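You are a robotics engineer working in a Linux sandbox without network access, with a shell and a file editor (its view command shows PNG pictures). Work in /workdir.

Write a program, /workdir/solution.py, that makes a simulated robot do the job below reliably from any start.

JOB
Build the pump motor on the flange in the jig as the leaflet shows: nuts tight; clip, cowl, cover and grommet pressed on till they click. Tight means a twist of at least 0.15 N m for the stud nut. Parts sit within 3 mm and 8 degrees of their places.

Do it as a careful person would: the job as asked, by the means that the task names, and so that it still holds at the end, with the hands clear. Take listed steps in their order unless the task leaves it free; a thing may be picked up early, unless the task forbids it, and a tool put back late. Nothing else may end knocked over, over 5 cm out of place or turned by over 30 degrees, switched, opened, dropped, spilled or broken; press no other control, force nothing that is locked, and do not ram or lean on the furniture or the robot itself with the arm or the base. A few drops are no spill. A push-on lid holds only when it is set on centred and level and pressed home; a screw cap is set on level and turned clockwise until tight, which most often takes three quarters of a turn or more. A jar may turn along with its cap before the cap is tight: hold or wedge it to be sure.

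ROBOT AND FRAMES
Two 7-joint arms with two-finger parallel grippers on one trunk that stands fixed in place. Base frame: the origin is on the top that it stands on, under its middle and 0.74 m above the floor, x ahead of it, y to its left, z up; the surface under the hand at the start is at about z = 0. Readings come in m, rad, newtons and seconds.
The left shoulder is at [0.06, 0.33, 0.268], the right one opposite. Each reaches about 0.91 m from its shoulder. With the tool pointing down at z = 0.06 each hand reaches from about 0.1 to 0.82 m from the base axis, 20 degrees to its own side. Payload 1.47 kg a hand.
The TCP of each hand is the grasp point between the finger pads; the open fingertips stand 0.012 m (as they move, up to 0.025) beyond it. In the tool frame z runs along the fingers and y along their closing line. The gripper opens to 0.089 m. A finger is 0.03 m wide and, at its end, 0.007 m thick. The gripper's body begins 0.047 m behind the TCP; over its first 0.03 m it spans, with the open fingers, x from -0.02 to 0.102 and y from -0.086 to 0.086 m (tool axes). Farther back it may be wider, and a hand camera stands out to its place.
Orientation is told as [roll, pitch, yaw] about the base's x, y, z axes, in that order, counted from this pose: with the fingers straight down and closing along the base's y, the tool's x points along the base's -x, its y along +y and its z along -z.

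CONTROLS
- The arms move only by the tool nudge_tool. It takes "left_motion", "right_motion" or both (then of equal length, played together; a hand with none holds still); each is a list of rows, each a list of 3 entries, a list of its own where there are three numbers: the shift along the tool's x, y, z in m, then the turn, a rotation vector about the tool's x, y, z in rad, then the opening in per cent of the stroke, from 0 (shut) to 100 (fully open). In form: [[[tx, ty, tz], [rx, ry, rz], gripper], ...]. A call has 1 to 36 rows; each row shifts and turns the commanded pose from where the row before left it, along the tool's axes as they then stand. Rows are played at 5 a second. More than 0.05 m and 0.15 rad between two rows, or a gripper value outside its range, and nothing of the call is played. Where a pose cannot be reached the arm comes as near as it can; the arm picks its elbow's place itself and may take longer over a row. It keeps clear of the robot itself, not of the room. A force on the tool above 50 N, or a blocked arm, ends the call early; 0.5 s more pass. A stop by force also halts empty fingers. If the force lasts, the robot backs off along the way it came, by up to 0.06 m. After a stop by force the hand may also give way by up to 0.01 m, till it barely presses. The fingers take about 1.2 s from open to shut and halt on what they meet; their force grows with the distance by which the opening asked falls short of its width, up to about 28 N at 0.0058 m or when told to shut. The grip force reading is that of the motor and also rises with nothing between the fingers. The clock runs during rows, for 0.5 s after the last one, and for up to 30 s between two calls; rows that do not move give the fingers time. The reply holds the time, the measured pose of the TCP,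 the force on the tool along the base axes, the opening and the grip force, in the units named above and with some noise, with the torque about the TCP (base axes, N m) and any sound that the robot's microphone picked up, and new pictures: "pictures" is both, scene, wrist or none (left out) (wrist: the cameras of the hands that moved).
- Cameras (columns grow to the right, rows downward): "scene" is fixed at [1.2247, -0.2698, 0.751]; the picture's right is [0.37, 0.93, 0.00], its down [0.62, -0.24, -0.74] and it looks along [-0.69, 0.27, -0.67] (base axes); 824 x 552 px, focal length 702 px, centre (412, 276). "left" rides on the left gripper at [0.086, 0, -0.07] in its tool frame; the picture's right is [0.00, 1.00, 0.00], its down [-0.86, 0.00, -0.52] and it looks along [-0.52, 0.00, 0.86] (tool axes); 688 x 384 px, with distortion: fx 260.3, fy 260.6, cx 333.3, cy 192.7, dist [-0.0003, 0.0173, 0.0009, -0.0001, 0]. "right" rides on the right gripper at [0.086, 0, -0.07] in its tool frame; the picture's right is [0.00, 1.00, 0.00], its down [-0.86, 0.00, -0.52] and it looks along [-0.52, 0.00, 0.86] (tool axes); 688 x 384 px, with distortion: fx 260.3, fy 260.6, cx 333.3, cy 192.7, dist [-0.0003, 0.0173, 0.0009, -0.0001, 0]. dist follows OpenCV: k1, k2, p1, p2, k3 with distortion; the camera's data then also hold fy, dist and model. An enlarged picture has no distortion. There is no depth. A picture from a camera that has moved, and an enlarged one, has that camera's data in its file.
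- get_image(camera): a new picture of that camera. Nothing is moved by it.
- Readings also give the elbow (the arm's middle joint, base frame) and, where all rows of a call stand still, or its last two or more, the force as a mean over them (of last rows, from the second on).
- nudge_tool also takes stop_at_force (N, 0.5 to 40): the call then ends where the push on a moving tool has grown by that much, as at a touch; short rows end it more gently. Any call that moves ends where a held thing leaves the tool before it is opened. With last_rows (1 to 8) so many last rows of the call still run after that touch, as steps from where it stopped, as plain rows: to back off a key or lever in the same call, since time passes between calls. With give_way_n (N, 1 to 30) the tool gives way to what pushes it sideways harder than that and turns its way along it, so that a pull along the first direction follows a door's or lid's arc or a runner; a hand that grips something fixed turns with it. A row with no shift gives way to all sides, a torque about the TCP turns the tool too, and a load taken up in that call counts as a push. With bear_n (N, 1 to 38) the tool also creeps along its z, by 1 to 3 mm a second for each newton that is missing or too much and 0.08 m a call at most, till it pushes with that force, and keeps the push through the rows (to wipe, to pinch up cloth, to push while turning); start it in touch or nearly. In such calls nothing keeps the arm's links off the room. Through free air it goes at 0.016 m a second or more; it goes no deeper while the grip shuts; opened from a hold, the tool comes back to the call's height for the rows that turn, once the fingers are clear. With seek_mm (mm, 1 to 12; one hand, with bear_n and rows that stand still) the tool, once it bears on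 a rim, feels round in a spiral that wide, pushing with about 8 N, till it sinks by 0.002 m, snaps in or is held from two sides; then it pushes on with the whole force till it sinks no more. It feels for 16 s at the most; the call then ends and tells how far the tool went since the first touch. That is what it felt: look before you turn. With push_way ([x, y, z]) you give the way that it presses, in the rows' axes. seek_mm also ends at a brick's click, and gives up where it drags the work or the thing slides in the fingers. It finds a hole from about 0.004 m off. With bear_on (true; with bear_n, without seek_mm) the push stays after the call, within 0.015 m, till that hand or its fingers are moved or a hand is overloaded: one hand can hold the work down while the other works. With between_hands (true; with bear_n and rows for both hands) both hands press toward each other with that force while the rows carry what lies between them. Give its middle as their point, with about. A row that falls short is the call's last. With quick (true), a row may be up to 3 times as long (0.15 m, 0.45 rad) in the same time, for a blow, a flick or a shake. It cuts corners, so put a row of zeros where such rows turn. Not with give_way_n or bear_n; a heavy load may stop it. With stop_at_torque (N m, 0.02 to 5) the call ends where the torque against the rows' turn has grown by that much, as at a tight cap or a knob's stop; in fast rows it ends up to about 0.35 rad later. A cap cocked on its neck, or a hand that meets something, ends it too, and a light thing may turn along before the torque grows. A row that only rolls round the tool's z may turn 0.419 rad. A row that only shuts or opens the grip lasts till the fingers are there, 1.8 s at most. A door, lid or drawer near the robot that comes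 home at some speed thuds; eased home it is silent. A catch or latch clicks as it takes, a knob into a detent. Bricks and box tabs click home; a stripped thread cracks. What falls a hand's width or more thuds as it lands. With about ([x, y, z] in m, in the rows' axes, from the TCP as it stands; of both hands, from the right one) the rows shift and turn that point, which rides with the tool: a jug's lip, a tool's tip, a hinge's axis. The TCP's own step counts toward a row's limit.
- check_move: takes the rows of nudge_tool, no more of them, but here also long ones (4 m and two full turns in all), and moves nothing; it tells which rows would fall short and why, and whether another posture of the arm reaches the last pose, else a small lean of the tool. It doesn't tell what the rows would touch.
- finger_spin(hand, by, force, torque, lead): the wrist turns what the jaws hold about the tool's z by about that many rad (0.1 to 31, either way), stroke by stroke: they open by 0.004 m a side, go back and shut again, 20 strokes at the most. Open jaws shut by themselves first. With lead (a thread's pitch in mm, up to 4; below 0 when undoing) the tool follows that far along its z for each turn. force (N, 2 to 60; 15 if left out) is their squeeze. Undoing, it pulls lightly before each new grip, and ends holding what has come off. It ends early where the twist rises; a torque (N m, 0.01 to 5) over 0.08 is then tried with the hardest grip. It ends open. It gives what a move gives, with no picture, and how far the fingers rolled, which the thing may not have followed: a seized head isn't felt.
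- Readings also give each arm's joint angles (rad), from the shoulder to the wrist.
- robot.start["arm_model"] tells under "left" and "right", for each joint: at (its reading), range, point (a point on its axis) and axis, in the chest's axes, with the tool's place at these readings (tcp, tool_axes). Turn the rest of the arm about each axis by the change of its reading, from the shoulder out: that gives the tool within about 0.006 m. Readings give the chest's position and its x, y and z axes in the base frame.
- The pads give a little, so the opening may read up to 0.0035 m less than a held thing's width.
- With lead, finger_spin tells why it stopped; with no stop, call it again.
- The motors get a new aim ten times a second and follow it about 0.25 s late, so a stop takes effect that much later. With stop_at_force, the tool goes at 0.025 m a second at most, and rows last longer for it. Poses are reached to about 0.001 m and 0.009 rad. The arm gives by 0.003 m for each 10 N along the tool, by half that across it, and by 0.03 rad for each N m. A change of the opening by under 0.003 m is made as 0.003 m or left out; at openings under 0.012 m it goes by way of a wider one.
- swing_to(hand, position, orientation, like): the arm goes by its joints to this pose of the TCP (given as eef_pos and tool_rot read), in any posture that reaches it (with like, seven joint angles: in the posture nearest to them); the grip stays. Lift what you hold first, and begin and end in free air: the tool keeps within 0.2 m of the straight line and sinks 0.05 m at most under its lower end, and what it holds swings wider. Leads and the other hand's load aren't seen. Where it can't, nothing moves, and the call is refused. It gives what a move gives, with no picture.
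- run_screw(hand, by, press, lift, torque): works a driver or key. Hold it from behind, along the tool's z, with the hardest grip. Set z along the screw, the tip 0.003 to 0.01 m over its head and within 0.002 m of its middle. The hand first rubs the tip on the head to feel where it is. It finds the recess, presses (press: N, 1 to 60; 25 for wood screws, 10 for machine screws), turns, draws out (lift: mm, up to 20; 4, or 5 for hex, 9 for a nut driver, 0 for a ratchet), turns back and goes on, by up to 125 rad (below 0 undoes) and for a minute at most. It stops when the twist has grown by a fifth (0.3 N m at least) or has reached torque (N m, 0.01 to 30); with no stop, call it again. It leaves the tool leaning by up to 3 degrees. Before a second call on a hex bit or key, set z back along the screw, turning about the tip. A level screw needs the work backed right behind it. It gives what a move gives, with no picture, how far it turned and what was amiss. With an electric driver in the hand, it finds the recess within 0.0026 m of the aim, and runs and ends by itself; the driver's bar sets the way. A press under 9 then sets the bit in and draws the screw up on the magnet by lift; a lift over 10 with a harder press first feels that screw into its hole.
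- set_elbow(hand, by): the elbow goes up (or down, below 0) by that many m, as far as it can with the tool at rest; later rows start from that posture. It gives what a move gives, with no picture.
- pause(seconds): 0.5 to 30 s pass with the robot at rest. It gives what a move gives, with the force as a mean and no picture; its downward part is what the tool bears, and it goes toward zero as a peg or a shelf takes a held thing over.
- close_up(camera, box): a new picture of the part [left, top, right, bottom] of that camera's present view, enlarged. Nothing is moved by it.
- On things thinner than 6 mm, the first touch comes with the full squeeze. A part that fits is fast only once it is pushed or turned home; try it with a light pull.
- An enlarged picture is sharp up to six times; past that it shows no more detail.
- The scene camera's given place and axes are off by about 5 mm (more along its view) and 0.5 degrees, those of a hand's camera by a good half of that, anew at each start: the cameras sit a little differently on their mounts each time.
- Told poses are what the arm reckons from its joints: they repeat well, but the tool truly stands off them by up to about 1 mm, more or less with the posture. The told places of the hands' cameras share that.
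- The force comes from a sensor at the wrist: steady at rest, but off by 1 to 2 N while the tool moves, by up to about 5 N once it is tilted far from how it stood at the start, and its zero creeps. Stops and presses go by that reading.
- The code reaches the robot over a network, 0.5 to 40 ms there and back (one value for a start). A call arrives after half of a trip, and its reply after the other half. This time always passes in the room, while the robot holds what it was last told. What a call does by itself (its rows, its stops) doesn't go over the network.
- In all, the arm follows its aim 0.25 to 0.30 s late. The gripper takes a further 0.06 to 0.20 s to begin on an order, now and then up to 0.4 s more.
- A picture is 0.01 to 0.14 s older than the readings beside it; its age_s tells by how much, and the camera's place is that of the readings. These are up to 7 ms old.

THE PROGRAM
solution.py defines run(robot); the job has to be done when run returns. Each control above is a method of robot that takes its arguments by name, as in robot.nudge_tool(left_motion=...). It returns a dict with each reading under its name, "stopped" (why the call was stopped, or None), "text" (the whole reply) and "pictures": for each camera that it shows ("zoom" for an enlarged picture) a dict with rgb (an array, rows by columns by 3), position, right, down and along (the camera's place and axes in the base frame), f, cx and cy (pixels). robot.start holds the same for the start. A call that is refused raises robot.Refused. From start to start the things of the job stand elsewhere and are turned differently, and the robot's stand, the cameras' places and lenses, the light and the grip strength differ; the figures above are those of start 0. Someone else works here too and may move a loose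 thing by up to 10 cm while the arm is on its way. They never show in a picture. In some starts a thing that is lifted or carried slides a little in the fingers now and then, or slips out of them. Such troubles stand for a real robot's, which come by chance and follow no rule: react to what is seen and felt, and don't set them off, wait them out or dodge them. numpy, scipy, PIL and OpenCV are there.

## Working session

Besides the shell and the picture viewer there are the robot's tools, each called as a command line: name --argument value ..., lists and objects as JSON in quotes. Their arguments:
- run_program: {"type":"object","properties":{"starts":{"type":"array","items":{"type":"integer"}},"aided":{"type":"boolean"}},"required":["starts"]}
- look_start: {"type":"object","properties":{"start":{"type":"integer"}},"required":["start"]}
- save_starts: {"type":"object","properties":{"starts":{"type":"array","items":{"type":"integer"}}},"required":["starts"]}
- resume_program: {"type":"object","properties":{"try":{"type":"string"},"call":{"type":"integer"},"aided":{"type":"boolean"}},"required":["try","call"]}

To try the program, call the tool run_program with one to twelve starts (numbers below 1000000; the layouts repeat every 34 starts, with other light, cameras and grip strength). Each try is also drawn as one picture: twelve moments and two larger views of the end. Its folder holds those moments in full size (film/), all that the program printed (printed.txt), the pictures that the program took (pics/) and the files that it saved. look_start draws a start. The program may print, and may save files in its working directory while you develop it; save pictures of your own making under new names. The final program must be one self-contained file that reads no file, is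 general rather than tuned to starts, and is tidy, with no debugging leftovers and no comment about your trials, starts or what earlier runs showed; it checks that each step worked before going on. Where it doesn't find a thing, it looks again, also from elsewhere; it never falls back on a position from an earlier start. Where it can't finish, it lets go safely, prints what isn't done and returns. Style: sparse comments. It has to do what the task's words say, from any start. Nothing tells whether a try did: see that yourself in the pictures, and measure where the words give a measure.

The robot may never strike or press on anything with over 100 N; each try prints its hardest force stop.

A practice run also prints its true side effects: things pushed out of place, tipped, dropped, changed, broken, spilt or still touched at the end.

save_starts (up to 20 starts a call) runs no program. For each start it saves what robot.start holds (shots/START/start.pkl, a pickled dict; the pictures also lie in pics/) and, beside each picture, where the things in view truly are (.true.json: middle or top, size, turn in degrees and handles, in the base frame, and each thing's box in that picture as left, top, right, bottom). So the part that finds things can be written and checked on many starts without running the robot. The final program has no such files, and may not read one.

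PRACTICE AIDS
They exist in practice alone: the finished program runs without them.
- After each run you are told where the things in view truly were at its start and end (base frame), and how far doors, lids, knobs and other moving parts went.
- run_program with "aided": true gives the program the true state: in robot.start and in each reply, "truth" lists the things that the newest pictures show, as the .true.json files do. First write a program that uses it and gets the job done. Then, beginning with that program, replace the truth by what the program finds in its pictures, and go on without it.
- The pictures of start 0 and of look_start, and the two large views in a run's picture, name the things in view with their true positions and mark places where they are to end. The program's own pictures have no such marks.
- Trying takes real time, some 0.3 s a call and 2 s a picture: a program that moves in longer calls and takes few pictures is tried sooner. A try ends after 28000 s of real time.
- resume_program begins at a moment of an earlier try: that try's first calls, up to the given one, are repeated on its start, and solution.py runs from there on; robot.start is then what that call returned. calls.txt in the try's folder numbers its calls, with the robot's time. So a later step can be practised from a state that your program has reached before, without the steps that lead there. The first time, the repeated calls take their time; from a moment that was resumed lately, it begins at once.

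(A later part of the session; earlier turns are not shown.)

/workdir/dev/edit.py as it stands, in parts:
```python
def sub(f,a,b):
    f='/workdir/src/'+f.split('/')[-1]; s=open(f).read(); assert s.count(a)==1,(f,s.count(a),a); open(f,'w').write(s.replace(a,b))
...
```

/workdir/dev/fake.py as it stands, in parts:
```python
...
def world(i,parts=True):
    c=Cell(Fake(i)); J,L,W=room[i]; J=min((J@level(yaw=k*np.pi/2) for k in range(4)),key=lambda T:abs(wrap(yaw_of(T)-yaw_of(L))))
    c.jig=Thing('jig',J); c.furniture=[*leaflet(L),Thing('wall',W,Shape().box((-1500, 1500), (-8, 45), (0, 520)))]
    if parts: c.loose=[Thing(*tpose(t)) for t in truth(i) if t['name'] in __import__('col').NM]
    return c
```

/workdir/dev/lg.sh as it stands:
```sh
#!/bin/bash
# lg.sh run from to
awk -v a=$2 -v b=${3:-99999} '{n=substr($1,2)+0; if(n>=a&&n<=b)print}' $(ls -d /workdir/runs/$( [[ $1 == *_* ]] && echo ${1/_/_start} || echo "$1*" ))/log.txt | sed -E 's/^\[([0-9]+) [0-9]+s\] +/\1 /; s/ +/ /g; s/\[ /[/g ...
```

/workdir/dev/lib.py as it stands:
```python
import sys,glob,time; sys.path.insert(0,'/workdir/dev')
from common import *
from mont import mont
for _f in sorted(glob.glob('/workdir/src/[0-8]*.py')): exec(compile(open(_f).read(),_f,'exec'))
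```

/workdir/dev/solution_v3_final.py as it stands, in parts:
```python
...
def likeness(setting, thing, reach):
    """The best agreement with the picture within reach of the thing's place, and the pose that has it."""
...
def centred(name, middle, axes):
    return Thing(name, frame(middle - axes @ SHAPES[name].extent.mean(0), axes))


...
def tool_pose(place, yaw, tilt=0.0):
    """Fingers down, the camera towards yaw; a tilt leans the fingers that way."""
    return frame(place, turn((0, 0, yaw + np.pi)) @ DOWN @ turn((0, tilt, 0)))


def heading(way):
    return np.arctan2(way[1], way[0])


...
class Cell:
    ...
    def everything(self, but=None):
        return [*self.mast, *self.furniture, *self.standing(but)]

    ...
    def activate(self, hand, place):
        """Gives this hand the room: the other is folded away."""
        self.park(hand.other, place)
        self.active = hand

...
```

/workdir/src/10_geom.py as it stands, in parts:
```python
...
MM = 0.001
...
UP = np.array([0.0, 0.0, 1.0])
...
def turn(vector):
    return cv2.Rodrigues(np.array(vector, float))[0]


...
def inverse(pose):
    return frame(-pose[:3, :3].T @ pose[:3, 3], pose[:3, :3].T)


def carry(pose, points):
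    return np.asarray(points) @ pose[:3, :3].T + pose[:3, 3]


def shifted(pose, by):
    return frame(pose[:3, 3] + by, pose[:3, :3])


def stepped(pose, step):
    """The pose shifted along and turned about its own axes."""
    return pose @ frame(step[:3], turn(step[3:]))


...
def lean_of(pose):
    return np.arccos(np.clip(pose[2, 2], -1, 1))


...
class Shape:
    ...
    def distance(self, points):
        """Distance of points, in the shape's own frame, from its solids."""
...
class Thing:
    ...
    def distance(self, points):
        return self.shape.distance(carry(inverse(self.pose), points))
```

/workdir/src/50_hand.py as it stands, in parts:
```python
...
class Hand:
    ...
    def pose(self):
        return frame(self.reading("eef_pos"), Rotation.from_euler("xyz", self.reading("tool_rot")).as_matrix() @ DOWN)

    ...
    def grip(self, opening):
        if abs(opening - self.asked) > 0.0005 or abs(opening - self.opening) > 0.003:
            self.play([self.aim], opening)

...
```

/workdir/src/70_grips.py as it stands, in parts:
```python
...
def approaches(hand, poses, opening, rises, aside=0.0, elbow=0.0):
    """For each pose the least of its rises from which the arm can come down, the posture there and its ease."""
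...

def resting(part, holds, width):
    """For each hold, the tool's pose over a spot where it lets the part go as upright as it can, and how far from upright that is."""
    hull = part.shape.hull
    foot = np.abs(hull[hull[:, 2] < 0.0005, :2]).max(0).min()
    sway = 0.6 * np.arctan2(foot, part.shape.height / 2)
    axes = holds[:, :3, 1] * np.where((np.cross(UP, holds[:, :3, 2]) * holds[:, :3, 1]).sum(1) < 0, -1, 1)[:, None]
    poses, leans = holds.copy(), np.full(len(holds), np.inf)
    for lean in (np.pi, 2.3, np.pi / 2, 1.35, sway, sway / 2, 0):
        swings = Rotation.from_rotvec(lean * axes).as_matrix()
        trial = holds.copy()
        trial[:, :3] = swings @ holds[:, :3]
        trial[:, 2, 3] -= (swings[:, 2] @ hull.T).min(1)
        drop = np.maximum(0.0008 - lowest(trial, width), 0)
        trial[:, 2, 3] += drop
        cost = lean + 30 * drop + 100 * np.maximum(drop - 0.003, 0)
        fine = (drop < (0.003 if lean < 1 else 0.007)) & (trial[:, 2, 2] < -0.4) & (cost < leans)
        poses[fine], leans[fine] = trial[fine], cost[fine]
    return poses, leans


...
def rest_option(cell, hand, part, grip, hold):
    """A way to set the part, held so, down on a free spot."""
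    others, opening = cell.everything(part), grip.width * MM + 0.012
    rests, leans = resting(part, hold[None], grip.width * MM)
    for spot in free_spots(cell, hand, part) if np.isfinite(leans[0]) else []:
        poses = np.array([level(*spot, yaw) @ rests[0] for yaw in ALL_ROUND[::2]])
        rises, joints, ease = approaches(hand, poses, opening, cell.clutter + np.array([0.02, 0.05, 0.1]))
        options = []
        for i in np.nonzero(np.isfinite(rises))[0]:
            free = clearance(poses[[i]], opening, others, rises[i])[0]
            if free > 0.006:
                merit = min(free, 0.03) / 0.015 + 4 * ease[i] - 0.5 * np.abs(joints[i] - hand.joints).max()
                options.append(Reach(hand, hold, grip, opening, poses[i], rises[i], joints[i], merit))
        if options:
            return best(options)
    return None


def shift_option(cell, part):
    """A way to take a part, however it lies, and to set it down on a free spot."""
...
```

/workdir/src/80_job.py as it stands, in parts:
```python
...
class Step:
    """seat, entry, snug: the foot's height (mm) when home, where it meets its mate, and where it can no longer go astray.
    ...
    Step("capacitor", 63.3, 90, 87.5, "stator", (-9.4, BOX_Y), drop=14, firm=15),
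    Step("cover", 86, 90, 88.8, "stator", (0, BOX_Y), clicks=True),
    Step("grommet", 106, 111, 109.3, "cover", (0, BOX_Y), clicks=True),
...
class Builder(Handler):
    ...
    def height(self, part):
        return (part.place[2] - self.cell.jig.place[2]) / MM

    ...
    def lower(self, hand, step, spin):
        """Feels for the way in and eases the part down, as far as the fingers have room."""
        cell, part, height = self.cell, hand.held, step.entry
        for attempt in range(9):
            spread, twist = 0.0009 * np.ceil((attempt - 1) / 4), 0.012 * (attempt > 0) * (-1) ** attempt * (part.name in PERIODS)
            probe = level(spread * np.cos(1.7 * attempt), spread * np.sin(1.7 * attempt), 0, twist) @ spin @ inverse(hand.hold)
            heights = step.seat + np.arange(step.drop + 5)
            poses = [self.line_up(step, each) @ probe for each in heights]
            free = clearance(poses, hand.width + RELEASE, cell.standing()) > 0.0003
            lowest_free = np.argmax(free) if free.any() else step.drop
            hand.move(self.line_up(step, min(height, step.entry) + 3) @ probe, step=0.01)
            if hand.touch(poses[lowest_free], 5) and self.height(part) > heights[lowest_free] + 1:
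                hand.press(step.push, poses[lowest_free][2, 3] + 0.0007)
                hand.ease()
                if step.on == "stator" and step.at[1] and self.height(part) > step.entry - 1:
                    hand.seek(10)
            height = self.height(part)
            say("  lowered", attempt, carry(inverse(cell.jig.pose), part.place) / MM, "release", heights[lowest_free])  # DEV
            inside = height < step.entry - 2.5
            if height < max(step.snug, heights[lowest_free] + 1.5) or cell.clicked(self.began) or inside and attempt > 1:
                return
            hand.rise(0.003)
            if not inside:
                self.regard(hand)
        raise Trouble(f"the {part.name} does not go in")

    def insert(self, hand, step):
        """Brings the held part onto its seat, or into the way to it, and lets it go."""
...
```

View /workdir/pics/m.png

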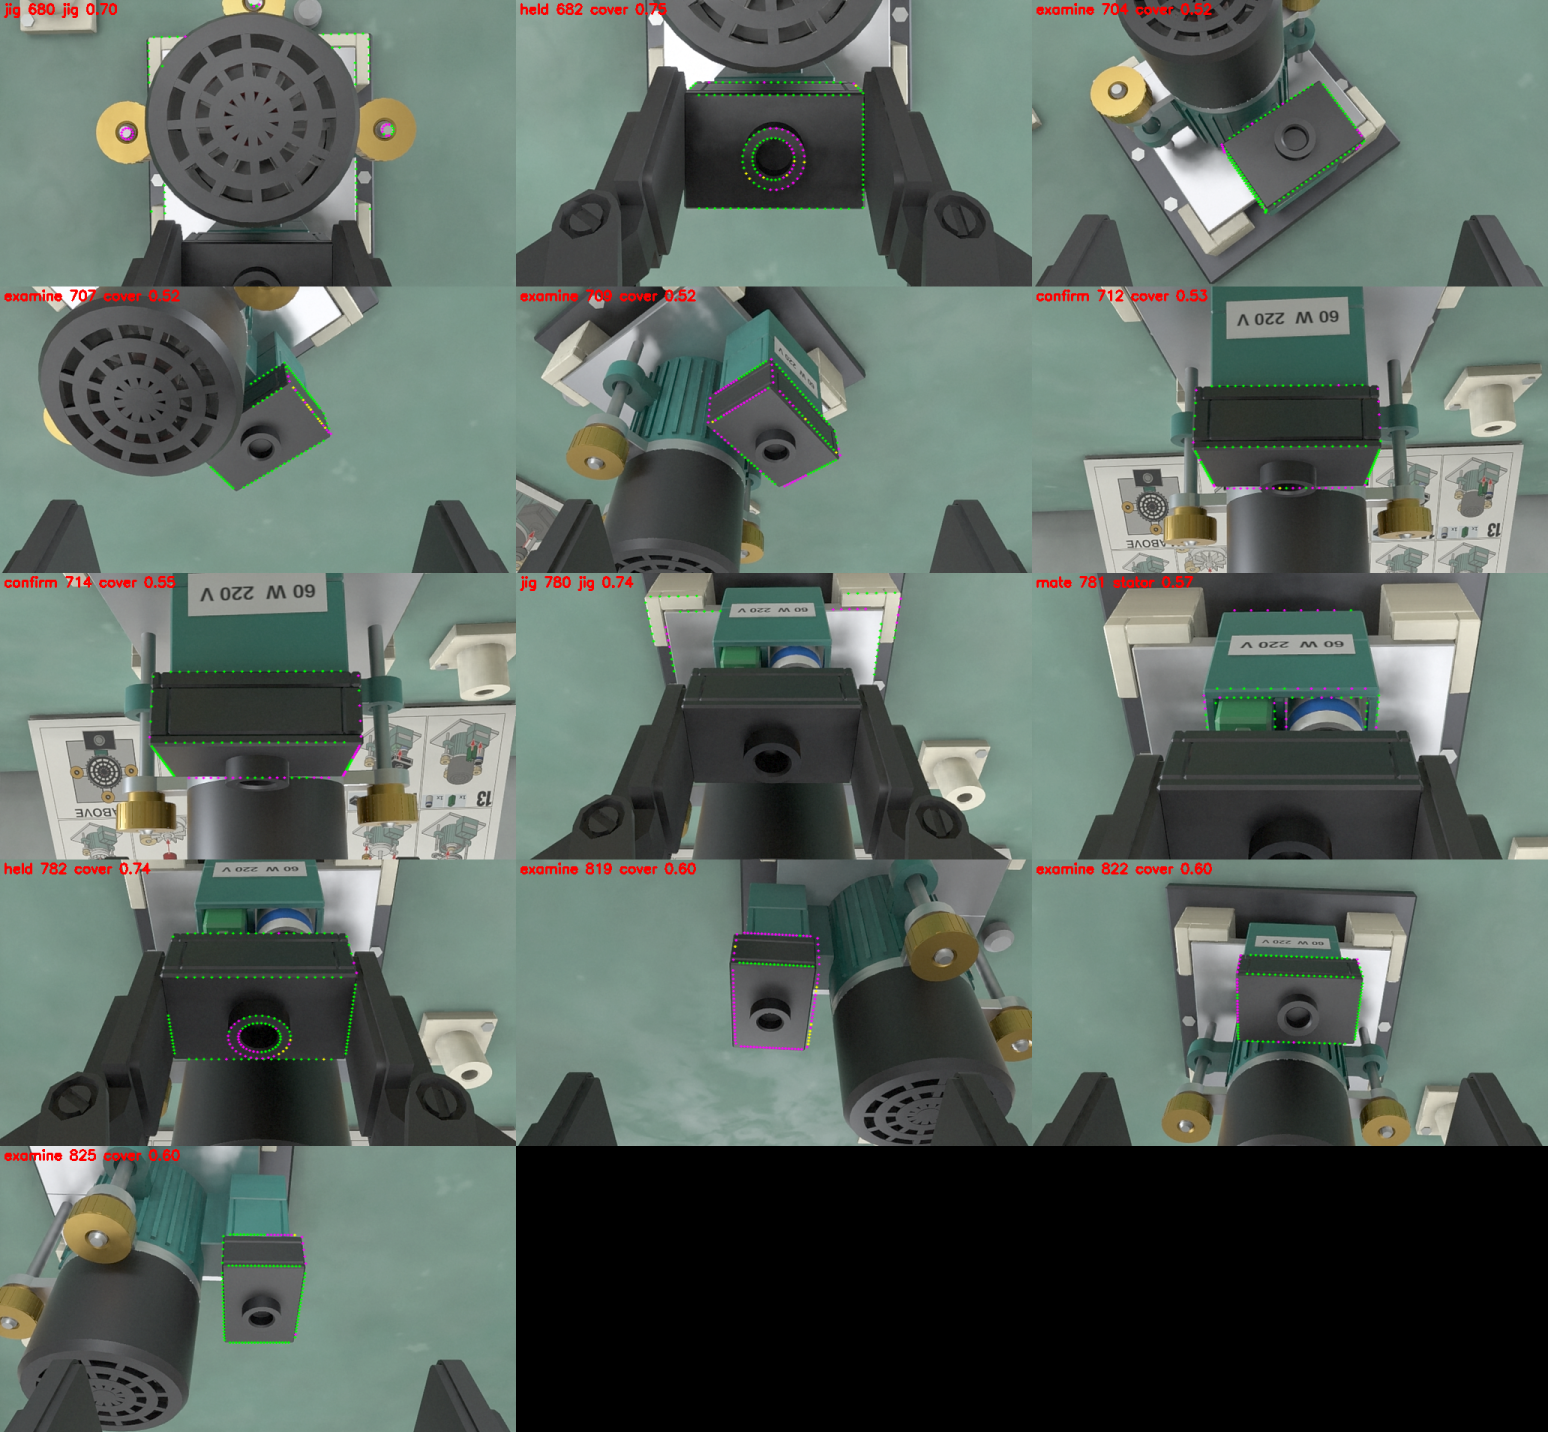

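```bash
cd /workdir; cat src/45_edges.py; sed -n '/^class Shape/,$p' src/10_geom.py; ls runs | wc -l; du -sh runs; grep -l examine dev/*.py
```

```text
# ---------------------------------------------------------------- measuring things by their edges

def freedom(across, up, lean, yaw):
    """How far a fit may be expected to move a thing, in mm and degrees."""
    return np.r_[np.array([across, across, up]) * MM, np.radians([lean, lean, yaw])]


def shown_edges(view, thing, screens):
    """The edge points that the camera can see: in the thing's frame, as pixels, and their normals."""
    points, tangents = thing.shape.edges(carry(inverse(thing.pose), view.eye))
    spots = carry(thing.pose, points)
    pixels = view.pixels(spots)
    ways = unit(view.pixels(carry(thing.pose, points + 1e-4 * tangents)) - pixels)
    shown = view.inside(pixels, 4) & ~thing.shape.hides(thing.pose, view.eye, spots, 0.25 * MM)
    for screen in [*screens, *view.screens]:
        if screen is not thing and view.may_hide(screen, thing):
            shown &= ~screen.shape.hides(screen.pose, view.eye, spots, -0.2 * MM)
    shown[shown] = ~view.arms[pixels[shown, 1].astype(int), pixels[shown, 0].astype(int)]
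    return points[shown], pixels[shown], ways[shown, ::-1] * (-1, 1)


def best_shift(view, pixels, normals, span):
    """The shift in the picture, up to span pixels, that lays the points on edges of their own slant."""
    stride = max(span / 12, 1.0)
    image = blurred(view.tones, 0.6 * stride)
    shifts = grid(*[np.arange(-span, span + 0.1, stride)] * 2)
    keep = slice(None, None, max(len(pixels) // 160, 1))
    spots, across = pixels[keep, None] + shifts, stride * normals[keep, None]
    along = across[..., ::-1] * (-1, 1)
    step, slide = (norm(sample(image, spots + way) - sample(image, spots - way)) for way in (across, along))
    return shifts[(np.maximum(step - slide, 0) / (step + 0.025)).mean(0).argmax()], stride


def nearest_edges(view, pixels, normals, reach):
    """How far along its normal each point is from an edge of the picture, and that edge's strength."""
    offsets = np.arange(-reach - 1, reach + 1.01, 0.5)
    spots = pixels[:, None] + offsets[:, None] * normals[:, None]
    along = 2 * normals[:, None, ::-1] * (-1, 1)
    tones = sum(sample(view.tones, spots + side * along) for side in (-1, 0, 1)) / 3
    slope, offsets = norm(tones[:, 2:] - tones[:, :-2]), offsets[2:-2]
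    left, middle, right = slope[:, :-2], slope[:, 1:-1], slope[:, 2:]
    merit = ((middle >= left) & (middle > right) & (middle > 0.005)) * np.sqrt(middle) * np.exp(-1.4 * (offsets / reach) ** 2)
    best = np.arange(len(merit)), merit.argmax(1)
    finer = 0.25 * (left - right)[best] / np.minimum((left - 2 * middle + right)[best], -1e-9)
    found = merit[best] > 0
    return (offsets[best[1]] + finer) * found, middle[best] * found


def fit(thing, views, leeway, search, screens=(), mount_leeway=None):
    """Lays the thing's edges on those in the views and tells which share of them is there.

    With mount_leeway the place of the views' camera is fitted too."""
    mount = views[0].mount
    prior = np.r_[leeway, np.full(6, 1e-7) if mount_leeway is None else mount_leeway]
    moved, support = np.zeros(12), 0.0
    for stage, reach in enumerate((5, 5, 3, 2, 2)):
        rows = []
        for view in views:
            points, pixels, normals = shown_edges(view, thing, screens)
            if len(points) < 12:
                continue
            scale, shift, stride = view.scale(thing.middle), np.zeros(2), 1
            if stage == 0 and search * scale > 3:
                shift, stride = best_shift(view, pixels, normals, search * scale)
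            offsets, strength = nearest_edges(view, pixels + shift, normals, max(reach, 1.5 * stride))
            seen = carry(inverse(view.pose) @ thing.pose, points)
            slope = np.c_[normals, -(normals * seen[:, :2]).sum(1) / seen[:, 2]] * view.focal / seen[:, 2:]
            own, levers = slope @ view.pose[:3, :3].T, points @ thing.pose[:3, :3].T
            noise = np.hypot(0.35, 0.04 * MM * scale)
            rows.append(np.c_[own, np.cross(levers, own), -slope, np.cross(slope, seen), offsets + normals @ shift,
                              strength, np.full((len(points), 2), (noise, 20 / len(points)))])
        if not rows:
            return 0.0
        rows = np.vstack(rows)
        slopes, (offsets, strength, noise, share) = rows[:, :12] * prior, rows[:, 12:].T
        step = np.zeros(12)
        for i in range(8):
            width = 1e3 if stage == i == 0 else noise * reach * (4 if stage == 0 and i < 3 else 0.7)
            weights = share * strength / (strength + 0.02) / noise ** 2 / (1 + ((offsets - slopes @ step) / width) ** 2) ** 2
            step = np.linalg.solve(slopes.T @ (slopes * weights[:, None]) + np.eye(12), slopes.T @ (weights * offsets) - moved)
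        moved += step
        shift, swing, seat = np.split(step * prior, (3, 6))
        thing.pose, mount.pose = frame(thing.place + shift, turn(swing) @ thing.pose[:3, :3]), stepped(mount.pose, seat)
        close = np.abs(offsets - slopes @ step) < 2.2 * noise
        support = np.average(close * strength ** 2 / (strength ** 2 + 0.012 ** 2), weights=share)
    return support


def rated(settings, thing, leeway, search, screens):
    """Fits the thing to the views; gives how well its edges and colours then agree with them, and the thing."""
    views = [setting.view for setting in settings]
    support = fit(thing, views, leeway, search, screens)
    if len(views) > 1 and support > 0.2:
        # The arm stands a little off its readings, differently for each view.
        support = np.mean([fit(Thing(thing.name, thing.pose), [view], freedom(0.3, 0.3, 0.01, 0.01), 0, screens) for view in views])
    return support * np.mean([likeness(setting, thing, 0)[0] for setting in settings]) * (1 if thing.bottom > -0.003 else 0.4), thing


def best_rated(settings, found, leeway, screens):
    """The best of the rated things, tried again in turns about its own axis, which round edges do not tell apart."""
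    score, thing = max(found, key=first)
    period = PERIODS.get(thing.name)
    for yaws in (np.linspace(-0.28, 0.28, 8), np.arange(np.pi / 2, period - 1, np.pi / 2)) if period and score > 0.08 else []:
        turned = [rated(settings, Thing(thing.name, thing.pose @ level(yaw=yaw)), leeway, 0, screens) for yaw in yaws]
        score, thing = max([(score, thing), *turned], key=first)
    return score, thing
class Shape:
    """Tubes and boxes with the edges that show on them; sizes are given in mm."""

    def __init__(self):
        self.tubes, self.boxes, self.drums = [], [], []
        self.points, self.tangents = np.zeros((0, 3)), np.zeros((0, 3))

    def tube(self, outer, inner, low, high, colour=None, at=(0, 0)):
        self.tubes.append((np.array([*at, outer, inner, low, high]) * MM, colour))
        return self

    def box(self, x, y, z, colour=None):
        self.boxes.append((np.sort(np.array([x, y, z]).T, axis=0) * MM, colour))
        return self

    def edge(self, points, tangents):
        self.points = np.vstack([self.points, points * MM])
        self.tangents = np.vstack([self.tangents, np.broadcast_to(tangents, points.shape)])
        return self

    def ring(self, radius, z, at=(0, 0), count=48):
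        a = (np.arange(count) + 0.5) * 2 * np.pi / count
        points = np.c_[at[0] + radius * np.cos(a), at[1] + radius * np.sin(a), np.full(count, z)]
        return self.edge(points, np.c_[-np.sin(a), np.cos(a), 0 * a])

    def line(self, a, b, count=12):
        a, b = np.array(a, float), np.array(b, float)
        return self.edge(a + np.outer(np.linspace(0.08, 0.92, count), b - a), unit(b - a))

    def rectangle(self, x, y, z, count=12):
        corners = [(x[0], y[0], z), (x[1], y[0], z), (x[1], y[1], z), (x[0], y[1], z)]
        for i in range(4):
            self.line(corners[i - 1], corners[i], count)
        return self

    def drum(self, radius, low, high, at=(0, 0), count=8):
        """A cylinder whose two outlines move with the viewpoint."""
        self.drums.append((np.array(at) * MM, radius * MM, np.linspace(low, high, count + 2)[1:-1] * MM))
        return self

    @cached_property
    def hull(self):
        """Points on the rims and corners of all solids."""
        rims = [np.c_[x + r * np.cos(ALL_ROUND), y + r * np.sin(ALL_ROUND), np.full(24, z)]
                for (x, y, r, _, low, high), _ in self.tubes for z in (low, high)]
        return np.vstack(rims + [grid(*box.T) for box, _ in self.boxes])

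    @cached_property
    def extent(self):
        return np.array([self.hull.min(0), self.hull.max(0)])

    @cached_property
    def radius(self):
        """How far the shape stands out from its own z axis."""
        return norm(self.hull[:, :2]).max()

    @cached_property
    def size(self):
        """The radius of a ball round the middle that holds the shape."""
        return norm(self.hull - self.extent.mean(0)).max()

    @property
    def height(self):
        return self.extent[1, 2]

    @cached_property
    def colours(self):
        return [colour for _, colour in self.tubes + self.boxes]

    def edges(self, eye):
        points, tangents = [self.points], [self.tangents]
        for at, radius, heights in self.drums:
            way = eye[:2] - at
            spread = np.arccos(min(1.0, radius / max(norm(way), 1e-9)))
            for a in np.arctan2(way[1], way[0]) + np.array([spread, -spread]):
                foot = at + radius * np.array([np.cos(a), np.sin(a)])
                points.append(np.c_[np.tile(foot, (len(heights), 1)), heights])
                tangents.append(np.tile(UP, (len(heights), 1)))
        return np.vstack(points), np.vstack(tangents)

    def cast(self, eye, ways, slack=0.0):
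        """For rays eye + t * way: t of the first hit on each solid, made smaller by slack."""
        ways = np.where(np.abs(ways) < 1e-12, 1e-12, ways)
        hits = []
        for (x, y, outer, inner, low, high), _ in self.tubes:
            ends = (np.array([[low + slack], [high - slack]]) - eye[2]) / ways[:, 2]
            off = eye[:2] - (x, y)
            square = (ways[:, :2] ** 2).sum(1)
            middle = -(ways[:, :2] @ off) / square
            miss = off @ off - middle ** 2 * square
            half = np.sqrt(np.maximum((outer - slack) ** 2 - miss, 0) / square)
            near, far = np.maximum(ends.min(0), middle - half), np.minimum(ends.max(0), middle + half)
            if inner:
                half = np.sqrt(np.maximum((inner + slack) ** 2 - miss, 0) / square)
                near = np.where(np.abs(near - middle) < half, middle + half, near)
            hits.append(np.where((near < far) & (far > 0), near, np.inf))
        for corners, _ in self.boxes:
            a, b = (corners[0] + slack - eye) / ways, (corners[1] - slack - eye) / ways
            near, far = np.minimum(a, b).max(1), np.maximum(a, b).min(1)
            hits.append(np.where((near < far) & (far > 0), near, np.inf))
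        return np.array(hits).reshape(-1, len(ways))

    def hides(self, pose, eye, points, slack):
        back = inverse(pose)
        eye = carry(back, eye)
        return (self.cast(eye, carry(back, points) - eye, slack) < 1).any(0)

    def distance(self, points):
        """Distance of points, in the shape's own frame, from its solids."""
        best = np.full(points.shape[:-1], np.inf)
        for (x, y, outer, inner, low, high), _ in self.tubes:
            r = np.hypot(points[..., 0] - x, points[..., 1] - y)
            across = np.maximum(r - outer, inner - r) if inner else r - outer
            along = np.maximum(low - points[..., 2], points[..., 2] - high)
            gap = np.hypot(np.maximum(across, 0), np.maximum(along, 0)) + np.minimum(np.maximum(across, along), 0)
            best = np.minimum(best, gap)
        for corners, _ in self.boxes:
            out = np.maximum(corners[0] - points, points - corners[1])
            best = np.minimum(best, norm(np.maximum(out, 0)) + np.minimum(out.max(-1), 0))
        return best


class Thing:
    def __init__(self, name, pose, shape=None):
        self.name, self.pose, self.shape = name, pose, shape or SHAPES[name]

    @property
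    def place(self):
        return self.pose[:3, 3]

    @property
    def middle(self):
        return carry(self.pose, self.shape.extent.mean(0))

    @property
    def top(self):
        return carry(self.pose, self.shape.hull)[:, 2].max()

    @property
    def bottom(self):
        return carry(self.pose, self.shape.hull)[:, 2].min()

    @property
    def size(self):
        return self.shape.size

    @property
    def stands(self):
        """Whether it stands upright on the bench."""
        return lean_of(self.pose) < 0.02 and abs(self.place[2]) < 0.004

    def distance(self, points):
        return self.shape.distance(carry(inverse(self.pose), points))
127
6.7G	runs
dev/exp_fall.py
dev/ov2.py
dev/s6.py
dev/s7.py
dev/s9.py
dev/solution_v3_final.py
dev/t12.py
```

```bash
cd /workdir; W=150 dev/lg.sh 050_105 410 430 | cut -c1-150; W=150 dev/lg.sh 050_105 430 572 | grep -v " [lr] t " | cut -c1-150; cat dev/g4.py dev/h3.py | head -70
```

```text
410 r t 758.6 p [353.6 -50.6 141.4] err [0.35 -0.08 0.21] a [0.1 0.4 -12.9] F [-0.2 -0.2 -0.1] w 32.4/0N T [0.05 -0.02 -0.01] fingers rolled: 0.017 st
411 gauge 0.64 [45.81 -0.19 108.58] was 108.13
411 STATE 9 call 411 t 758.6
412 r t 760.0 p [353.6 -50. 186.6] err [0. 0.6 0.36] a [0.1 -0.1 -0.1] F [-0.1 -0.2 -0.1] w 32.4/0N T [0.06 -0.01 0.]
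412 shift nut right tilt 7.17 22.2 9
413 r t 763.9 p [519.8 -17.8 201.8] err [-0.47 0.37 0.14] a [0.2 0. -0.] F [0. 0. -0.2] w 32.4/0N T [0.02 0. -0.01]
414 r t 765.0 p [520.9 -18.2 92.1] err [0.62 -0.03 0.44] a [0.2 0. -0.1] F [-0.1 -0.1 -0.4] w 32.4/0N T [0.04 0. -0.01]
415 r t 766.2 p [520.7 -18.4 91.7] err [0.42 -0.23 0.04] a [0.1 0.1 -0.1] F [0. -0.1 -0.1] w 35.2/0N T [0.03 0.01 -0.01]
416 confirm nut 0.56 [525.91 -15.61 11.04] moved [-0.21 0.25 0.21] 0.3
417 r t 767.3 p [519.6 -17.8 55.6] err [-0.45 0.16 -0.15] a [0.2 0. 0.1] F [-0.1 0. -0.2] w 35.2/0N T [0.02 0. 0.]
418 confirm nut 0.59 [526.08 -15.55 10.96] moved [0.16 0.06 -0.08] 0.4
419 r t 768.2 p [520.2 -18.8 55.4] err [-0.12 -0.89 -0.34] a [0.1 0.1 -0.3] F [-0.1 0. -0.1] w 35.2/0N T [0.02 -0.01 -0.01]
420 r t 769.7 p [520.4 -17.1 33.1] err [0.08 0.81 0.43] a [0.1 0.2 0.2] F [0.1 0. -0.1] w 35.2/0N T [0.01 0.02 0.]
421 r t 770.8 p [520.3 -17.1 33.] err [-0.02 0.81 0.33] a [-0.4 -0.2 0.1] F [0. 0. -0.1] w 21.6/28N T [0. -0.01 0.]
422 held nut 0.74 0 [0.03 -0.59 -0.58] [-0.2 -0.16 -1.52]
423 r t 772.4 p [520.5 -16.8 45.] err [0.18 1.11 0.33] a [-0.4 -0.2 0.1] F [-0.1 0. -0.5] w 21.6/28N T [0.01 -0.01 -0.01]
424 r t 773.2 p [520. -17.2 52.9] err [-0.32 0.71 0.23] a [-0.4 -0.2 0.1] F [-0.1 0. -0.5] w 21.6/28N T [0.02 -0.01 0.]
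425 held nut 0.74 0 [0.13 -0.33 0.39] [-0. -0.36 0.03]
425 slide 0.15 swing 1.48
426 r t 774.4 p [520.2 -16.7 97.3] err [-0.12 1.21 0.58] a [-0.4 -0.2 0.1] F [0.1 -0.2 -0.7] w 21.6/28N T [0.04 0.04 -0.01]
426 set down nut [548.7 -49.76 32.67] lean 77.32 
427 r t 775.6 p [548.8 -49.9 99.] err [0.1 -0.14 0.33] a [-0. -0. -0.2] F [0.4 0.3 -0.6] w 21.6/28N T [-0.02 0.08 0.01]
428 r t 776.7 p [549. -49.5 55.] err [0.3 0.26 0.33] a [-0. -0. -0.1] F [0.2 0.4 -0.4] w 21.6/28N T [-0.04 0.04 0.01]
429 r t 778.9 p [548.4 -49. 33.] err [-0.3 0.76 0.33] a [-0. -0. -0.1] F [0.5 0.5 -0.3] w 21.6/27N T [-0.04 0.08 0.01]
430 r t 780.0 p [548.4 -49. 32.9] err [-0.3 0.76 0.23] a [-0. -0. -0.1] F [0.4 0.4 -0.3] w 26.4/0N T [-0.04 0.08 0.02]
434 hunt nut [(0.79, 537, -51, 10)]
441 examine nut [536.88 -50.51 9.52] score 0.53 [540.67 -51.48 11.25] lean 90.15 bottom 0.13
441 shift nut right tilt 0.15 22.2 9
444 confirm nut 0.64 [547.17 -51.68 11.09] moved [-0.5 -0.36 -0.18] -0.3
446 confirm nut 0.57 [547.22 -51.46 11.06] moved [0.04 0.22 -0.03] -0.1
450 held nut 0.83 0 [-0.08 0.45 -0.06] [0. 0.06 0.55]
453 held nut 0.77 0 [0.11 -0.18 0.21] [-0. 0.18 -0.22]
453 slide 0.98 swing 0.53
454 set down nut [540.79 -50.28 30.68] lean 77.35 
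462 hunt nut [(0.82, 535, -50, 5)]
469 examine nut [535.05 -49.8 5.36] score 0.53 [540.62 -49.12 11.57] lean 90.08 bottom 0.46
469 shift nut right tilt 14.92 22.2 9
472 confirm nut 0.6 [547.85 -49.57 11.3] moved [0.23 -0.46 -0.28] -0.0
474 confirm nut 0.56 [547.41 -48.96 12.01] moved [-0.43 0.6 0.71] -0.2
478 held nut 0.81 0 [-0.04 0.09 1.11] [0.02 0.09 0.06]
481 held nut 0.8 0 [-0.22 -0.08 0.18] [0.06 -0.33 0.2]
481 slide 1.5 swing 0.64
482 set down nut [551.9 -50.22 32.79] lean 77.34 
490 hunt nut [(0.76, 528, -49, 6)]
498 examine nut [528.21 -48.59 5.76] score 0.57 [541.03 -48.89 11.64] lean 90.61 bottom 0.46
498 shift nut right tilt 14.39 22.2 9
501 confirm nut 0.6 [548.19 -49.1 11.47] moved [0.16 -0.16 -0.25] 0.0
503 confirm nut 0.58 [548.09 -48.61 11.41] moved [-0.1 0.5 -0.06] 0.1
507 held nut 0.85 0 [-0.28 0.04 0.62] [0.11 -0.12 0.4]
510 held nut 0.73 0 [-0.04 0.32 0.26] [0.08 -0.09 0.3]
510 slide 1.37 swing 0.72
511 set down nut [552.27 -50.15 32.4] lean 77.34 
519 hunt nut [(0.79, 537, -50, 10), (0.76, 529, -50, 4)]
526 examine nut [536.74 -50.2 10.32] score 0.58 [542.6 -49.54 10.6] lean 90.01 bottom -0.5
526 shift nut right tilt 7.51 22.2 9
529 confirm nut 0.6 [549.21 -50.29 10.65] moved [-0.38 -0.71 0.05] 0.2
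531 confirm nut 0.6 [548.57 -49.54 10.76] moved [-0.64 0.75 0.11] -0.0
535 held nut 0.8 0 [-0.22 -0.11 -0.19] [-0.06 -0.02 0.47]
538 held nut 0.75 0 [-0.07 0.16 -0.18] [-0.01 -0.02 0.06]
538 slide 0.57 swing 0.27
539 set down nut [546.97 -48.1 30.55] lean 77.35 
547 hunt nut [(0.82, 538, -43, 8)]
556 examine nut [538.17 -43.35 8.15] score 0.57 [543.36 -46.01 11.71] lean 90.3 bottom 0.58
556 shift nut right tilt 0.3 22.2 9
559 confirm nut 0.58 [549.31 -49.96 11.58] moved [-0.08 -0.39 -0.16] -0.3
561 confirm nut 0.46 [548.92 -50.21 11.39] moved [-0.39 -0.25 -0.19] 0.0
565 held nut 0.8 0 [-0.89 0.1 0.93] [0. 0.84 -0.03]
568 held nut 0.79 0 [-1.02 0.12 0.39] [-0. -0.02 -0.05]
568 slide 1.84 swing 1.09
569 set down nut [555.71 -60.29 25.24] lean 27.0 
from fake import *
c=world(3)
fs=sorted(glob.glob('/workdir/runs/027_start3/pics/*zoom.png'),key=lambda f:int(os.path.basename(f).split('_')[0]))[-2:]
out=[]
for f,sh in zip(fs,pickle.load(open('/workdir/runs/027_start3/shots.pkl','rb'))):
    p=loadpic(f[:-4]); m=Mount(p); v=View(p,m); m.pose=inverse(v.told)@sh[1]
    K=1
    im=cv2.resize(np.ascontiguousarray((255*(v.rgb[:,:,::-1]/255.)**.7).astype(np.uint8)),None,fx=K,fy=K,interpolation=cv2.INTER_CUBIC)
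    W=c.furniture[2].pose
    for z in (0,0.25,0.5):
        pts=carry(W,grid(np.linspace(-1,1,81),(0,),(z,))); ok=(pts-v.eye)@v.pose[:3,2]>0.05
        for q in v.pixels(pts[ok]): cv2.circle(im,tuple(int(K*x) for x in q),2,(0,0,255),-1)
    for b in sh[2]:
        if (b[:3]-v.eye)@v.pose[:3,2]>0.1 and b[3]>0.04: cv2.circle(im,tuple(int(K*x) for x in v.pixels(b[:3])),int(K*b[3]*v.scale(b[:3])),(255,0,0),1)
    out.append(im)
cv2.imwrite('/workdir/pics/m.png',np.hstack(out))
h=c.hands[1]
for q in ([2.229,-0.668,-0.677,1.319,-0.829,2.065,1.862],[2.36,-0.572,-0.024,2.005,-0.319,2.445,2.709],[2.532,-0.572,-0.789,1.571,-0.403,2.012,1.463]):
    b=h.arm.bulk(np.array(q))[0]
    print([(int(k),round(float(c.furniture[2].distance(x[None,:3])[0]-x[3]),3),round(float(x[2]),2)) for k,x in zip(h.arm.links,b) if k in(2,3,4)])
from ov import *
ns=notes('023_3'); out=[]
for name,tag,k in (('grommet','held',1),('grommet','confirm',-1),('seal','held',1),('cover','held',1),('cover','confirm',-1),('stator','confirm',-1),('rotor','held',1),('capacitor','held',1)):
    n=[n for n in ns if n['name']==name and n['tag']==tag][k]
    v,th=rebuild(n)
    s=[fit(th,[v],freedom(1,1,1.2,1) if n['tag']=='held' else freedom(2,.2,.01,3),0.003) for _ in range(1)]
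    print(n['number'],name,n['tag'],s,(th.place-n['pose'][:3,3])/MM)
    im=overlay(v,th,'',1.25); c=(v.pixels(th.middle)*1.25).astype(int); x=int(np.clip(c[0]-215,0,im.shape[1]-430)); out.append(cv2.resize(im[:,x:x+430],(430,478)))
cv2.imwrite('/workdir/pics/m.png',np.vstack([np.hstack(out[:4]),np.hstack(out[4:])]))
```

```bash
cd /workdir/dev; cat > t20.py <<'E'
from fake import *
c=world(3); c.loose=[]
for h in c.hands: h.calibrated=True
c.activate(c.hands[1],c.jig.place)
rng=np.random.default_rng(0)
for name,lean in (('nut',90),('nut',180),('nut',60),('clip',90),('clip',180),('spacer',90),('bearing',90),('seal',90),('grommet',90),('grommet',180),('fan',180),('fan',90),('capacitor',90),('connector',90),('cover',90),('cover',180),('cowl',90),('cowl',180),('shield',180),('rotor',90)):
    p=centred(name,np.array([.54,-.05,.05]),turn((0,0,.7))@turn((np.radians(lean),0,0))); p.pose=shifted(p.pose,-p.bottom*UP); c.loose=[p]
    r=shift_option(c,p)
    if not r: print(name,lean,'NONE'); continue
    w=r.grip.width*MM
    poses,cost=resting(p,r.hold[None],w); T=Thing(name,poses[0]@inverse(r.hold))
    holds=np.array([stepped(r.hold,rng.normal(0,1,6)*(.0007,.0005,.0007,0,.01,.01)) for _ in range(200)])
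    P,C=resting(p,holds,w,*([.002] if len(sys.argv)>1 else [])); L=np.array([np.degrees(lean_of(a@inverse(b))) for a,b in zip(P,holds)]); L[~np.isfinite(C)]=999
    print(name,lean,'tilt %.0f'%np.degrees(np.pi-lean_of(r.pose)),'-> lean %.0f drop %.1f tool %.0f'%(np.degrees(lean_of(T.pose)),T.bottom/MM,np.degrees(np.pi-lean_of(poses[0]))),dict(zip(*[x.tolist() for x in np.unique((L/4).round()*4,return_counts=True)])),flush=True)
E
python3 t20.py
```

```text
nut 90 tilt 38 -> lean 14 drop 0.3 tool 39 {0.0: 8, 12.0: 192}
nut 180 tilt 60 -> lean 90 drop 2.8 tool 30 {76.0: 6, 88.0: 194}
nut 60 tilt 37 -> lean 0 drop -0.0 tool 22 {0.0: 200}
clip 90 tilt 60 -> lean 17 drop 0.1 tool 13 {16.0: 200}
clip 180 tilt 45 -> lean 132 drop 0.0 tool 3 {132.0: 200}
spacer 90 tilt 38 -> lean 40 drop 0.0 tool 13 {20.0: 2, 40.0: 198}
bearing 90 tilt 38 -> lean 22 drop 0.9 tool 31 {20.0: 198, 44.0: 2}
seal 90 tilt 45 -> lean 20 drop 2.9 tool 25 {20.0: 89, 40.0: 111}
grommet 90 tilt 60 -> lean 9 drop 2.5 tool 21 {8.0: 146, 16.0: 54}
grommet 180 tilt 15 -> lean 132 drop 0.0 tool 33 {132.0: 200}
fan 180 tilt 38 -> lean 77 drop -0.0 tool 65 {76.0: 198, 88.0: 2}
fan 90 tilt 52 -> lean 0 drop 2.1 tool 38 {0.0: 164, 24.0: 36}
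capacitor 90 tilt 30 -> lean 0 drop 0.4 tool 60 {0.0: 200}
connector 90 tilt 60 -> lean 0 drop -0.0 tool 30 {0.0: 200}
cover 90 tilt 30 -> lean 0 drop -0.0 tool 60 {0.0: 200}
cover 180 tilt 60 -> lean 77 drop 0.0 tool 43 {76.0: 200}
cowl 90 tilt 52 -> lean 0 drop -0.0 tool 38 {0.0: 200}
cowl 180 tilt 45 -> lean 77 drop -0.0 tool 58 {76.0: 200}
shield 180 tilt 38 -> lean 77 drop -0.0 tool 65 {76.0: 198, 88.0: 2}
rotor 90 tilt 60 -> lean 0 drop -0.0 tool 30 {0.0: 200}
```

```bash
cd /workdir; cat dev/t12.py; cat > /tmp/e2.py <<'E'
import sys; sys.path.insert(0,'/workdir/dev')
from edit import sub
sub('45_edges.py','''    """Fits the thing to the views; gives how well its edges and colours then agree with them, and the thing."""
''','''    """Fits the thing to the views; gives how well its edges and colours then agree with them, and the thing.

    A pose that is sunk into the bench or into another thing counts less."""
''')
sub('45_edges.py','''    return support * np.mean([likeness(setting, thing, 0)[0] for setting in settings]) * (1 if thing.bottom > -0.003 else 0.4), thing''',
'''    rims = carry(thing.pose, thing.shape.points)
    if thing.bottom < -0.003:
        support *= 0.4
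    elif thing.bottom > 0.004 and any(screen.distance(rims).min() < -0.003 for screen in screens):
        support *= 0.6
    return support * np.mean([likeness(setting, thing, 0)[0] for setting in settings]), thing''')
sub('70_grips.py','def resting(part, holds, width):','def resting(part, holds, width, fall=0.003):')
sub('70_grips.py','(drop < (0.003 if lean < 1 else 0.007))','(drop < fall + 0.004 * (lean > 1))')
sub('70_grips.py','''    others, opening = cell.everything(part), grip.width * MM + 0.012
    rests, leans = resting(part, hold[None], grip.width * MM)
''','''    others, opening, heights = cell.everything(part), grip.width * MM + 0.012, cell.clutter + np.array([0.02, 0.05, 0.1])
    rests, leans = resting(part, hold[None], grip.width * MM, 0.0045)
''')
sub('70_grips.py','''        rises, joints, ease = approaches(hand, poses, opening, cell.clutter + np.array([0.02, 0.05, 0.1]))
''','''        rises, joints, ease = approaches(hand, poses, opening, heights)
        if leans[0] > 1:
            # A part left lying should offer its top to the next grip.
            nexts = [tool_pose(spot + 0.03 * UP, heading(-pose[:3, :3] @ hold[2, :3]), 0.8) for pose in poses]
            ease += np.isfinite(approaches(hand, nexts, opening, heights)[0])
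''')
sub('80_job.py','Step("cover", 86, 90, 88.8,','Step("cover", 86, 90, 88.2,')
sub('80_job.py','step.at[1] and self.height(part) > step.entry - 1:','step.at[1] and self.height(part) > step.entry - 1.8:')
E
python3 /tmp/e2.py; dev/build.sh
```

```text
import sys; sys.path.insert(0,'/workdir/dev')
from ov import *
import shutil, types, lib, os
lib._out[0]=open(os.devnull,"w"); exec(open("/workdir/src/90_run.py").read(),vars(lib)); load_state=lib.load_state
for a in sys.argv[1:]:
    r,c=a.split(':'); run=rundir(r); n=[n for n in notes(r) if n['tag']=='examine' and n['number']==int(c)][0]
    ds=[pickle.load(open(f,'rb')) for f in sorted(glob.glob(run+'/state*.pkl'))]; d=[d for d in ds if d['n']<int(c)][-1]
    pickle.dump(d,open('/workdir/dev/resume.pkl','wb'))
    robot=types.SimpleNamespace(start=d['start'],Refused=KeyError); b=load_state(robot); cell=b.cell
    part=Thing(n['name'],n['pose']); cell.loose=[Thing(*t) for t in n['things'][1+len(cell.built):]]+[part]
    t0=time.time(); o=shift_option(cell,part)
    print(a,part.name,'%.0fs'%(time.time()-t0),o and (o.hand.side,'tilt',np.degrees(np.pi-lean_of(o.pose)).round(),'open',o.opening,'tip',(carry(o.pose,(0,0,fingertip(o.grip.width*MM)))-part.middle).round(4)/MM,'clear',clearance([o.pose],o.opening,cell.everything(part))/MM))
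2492 solution.py
```

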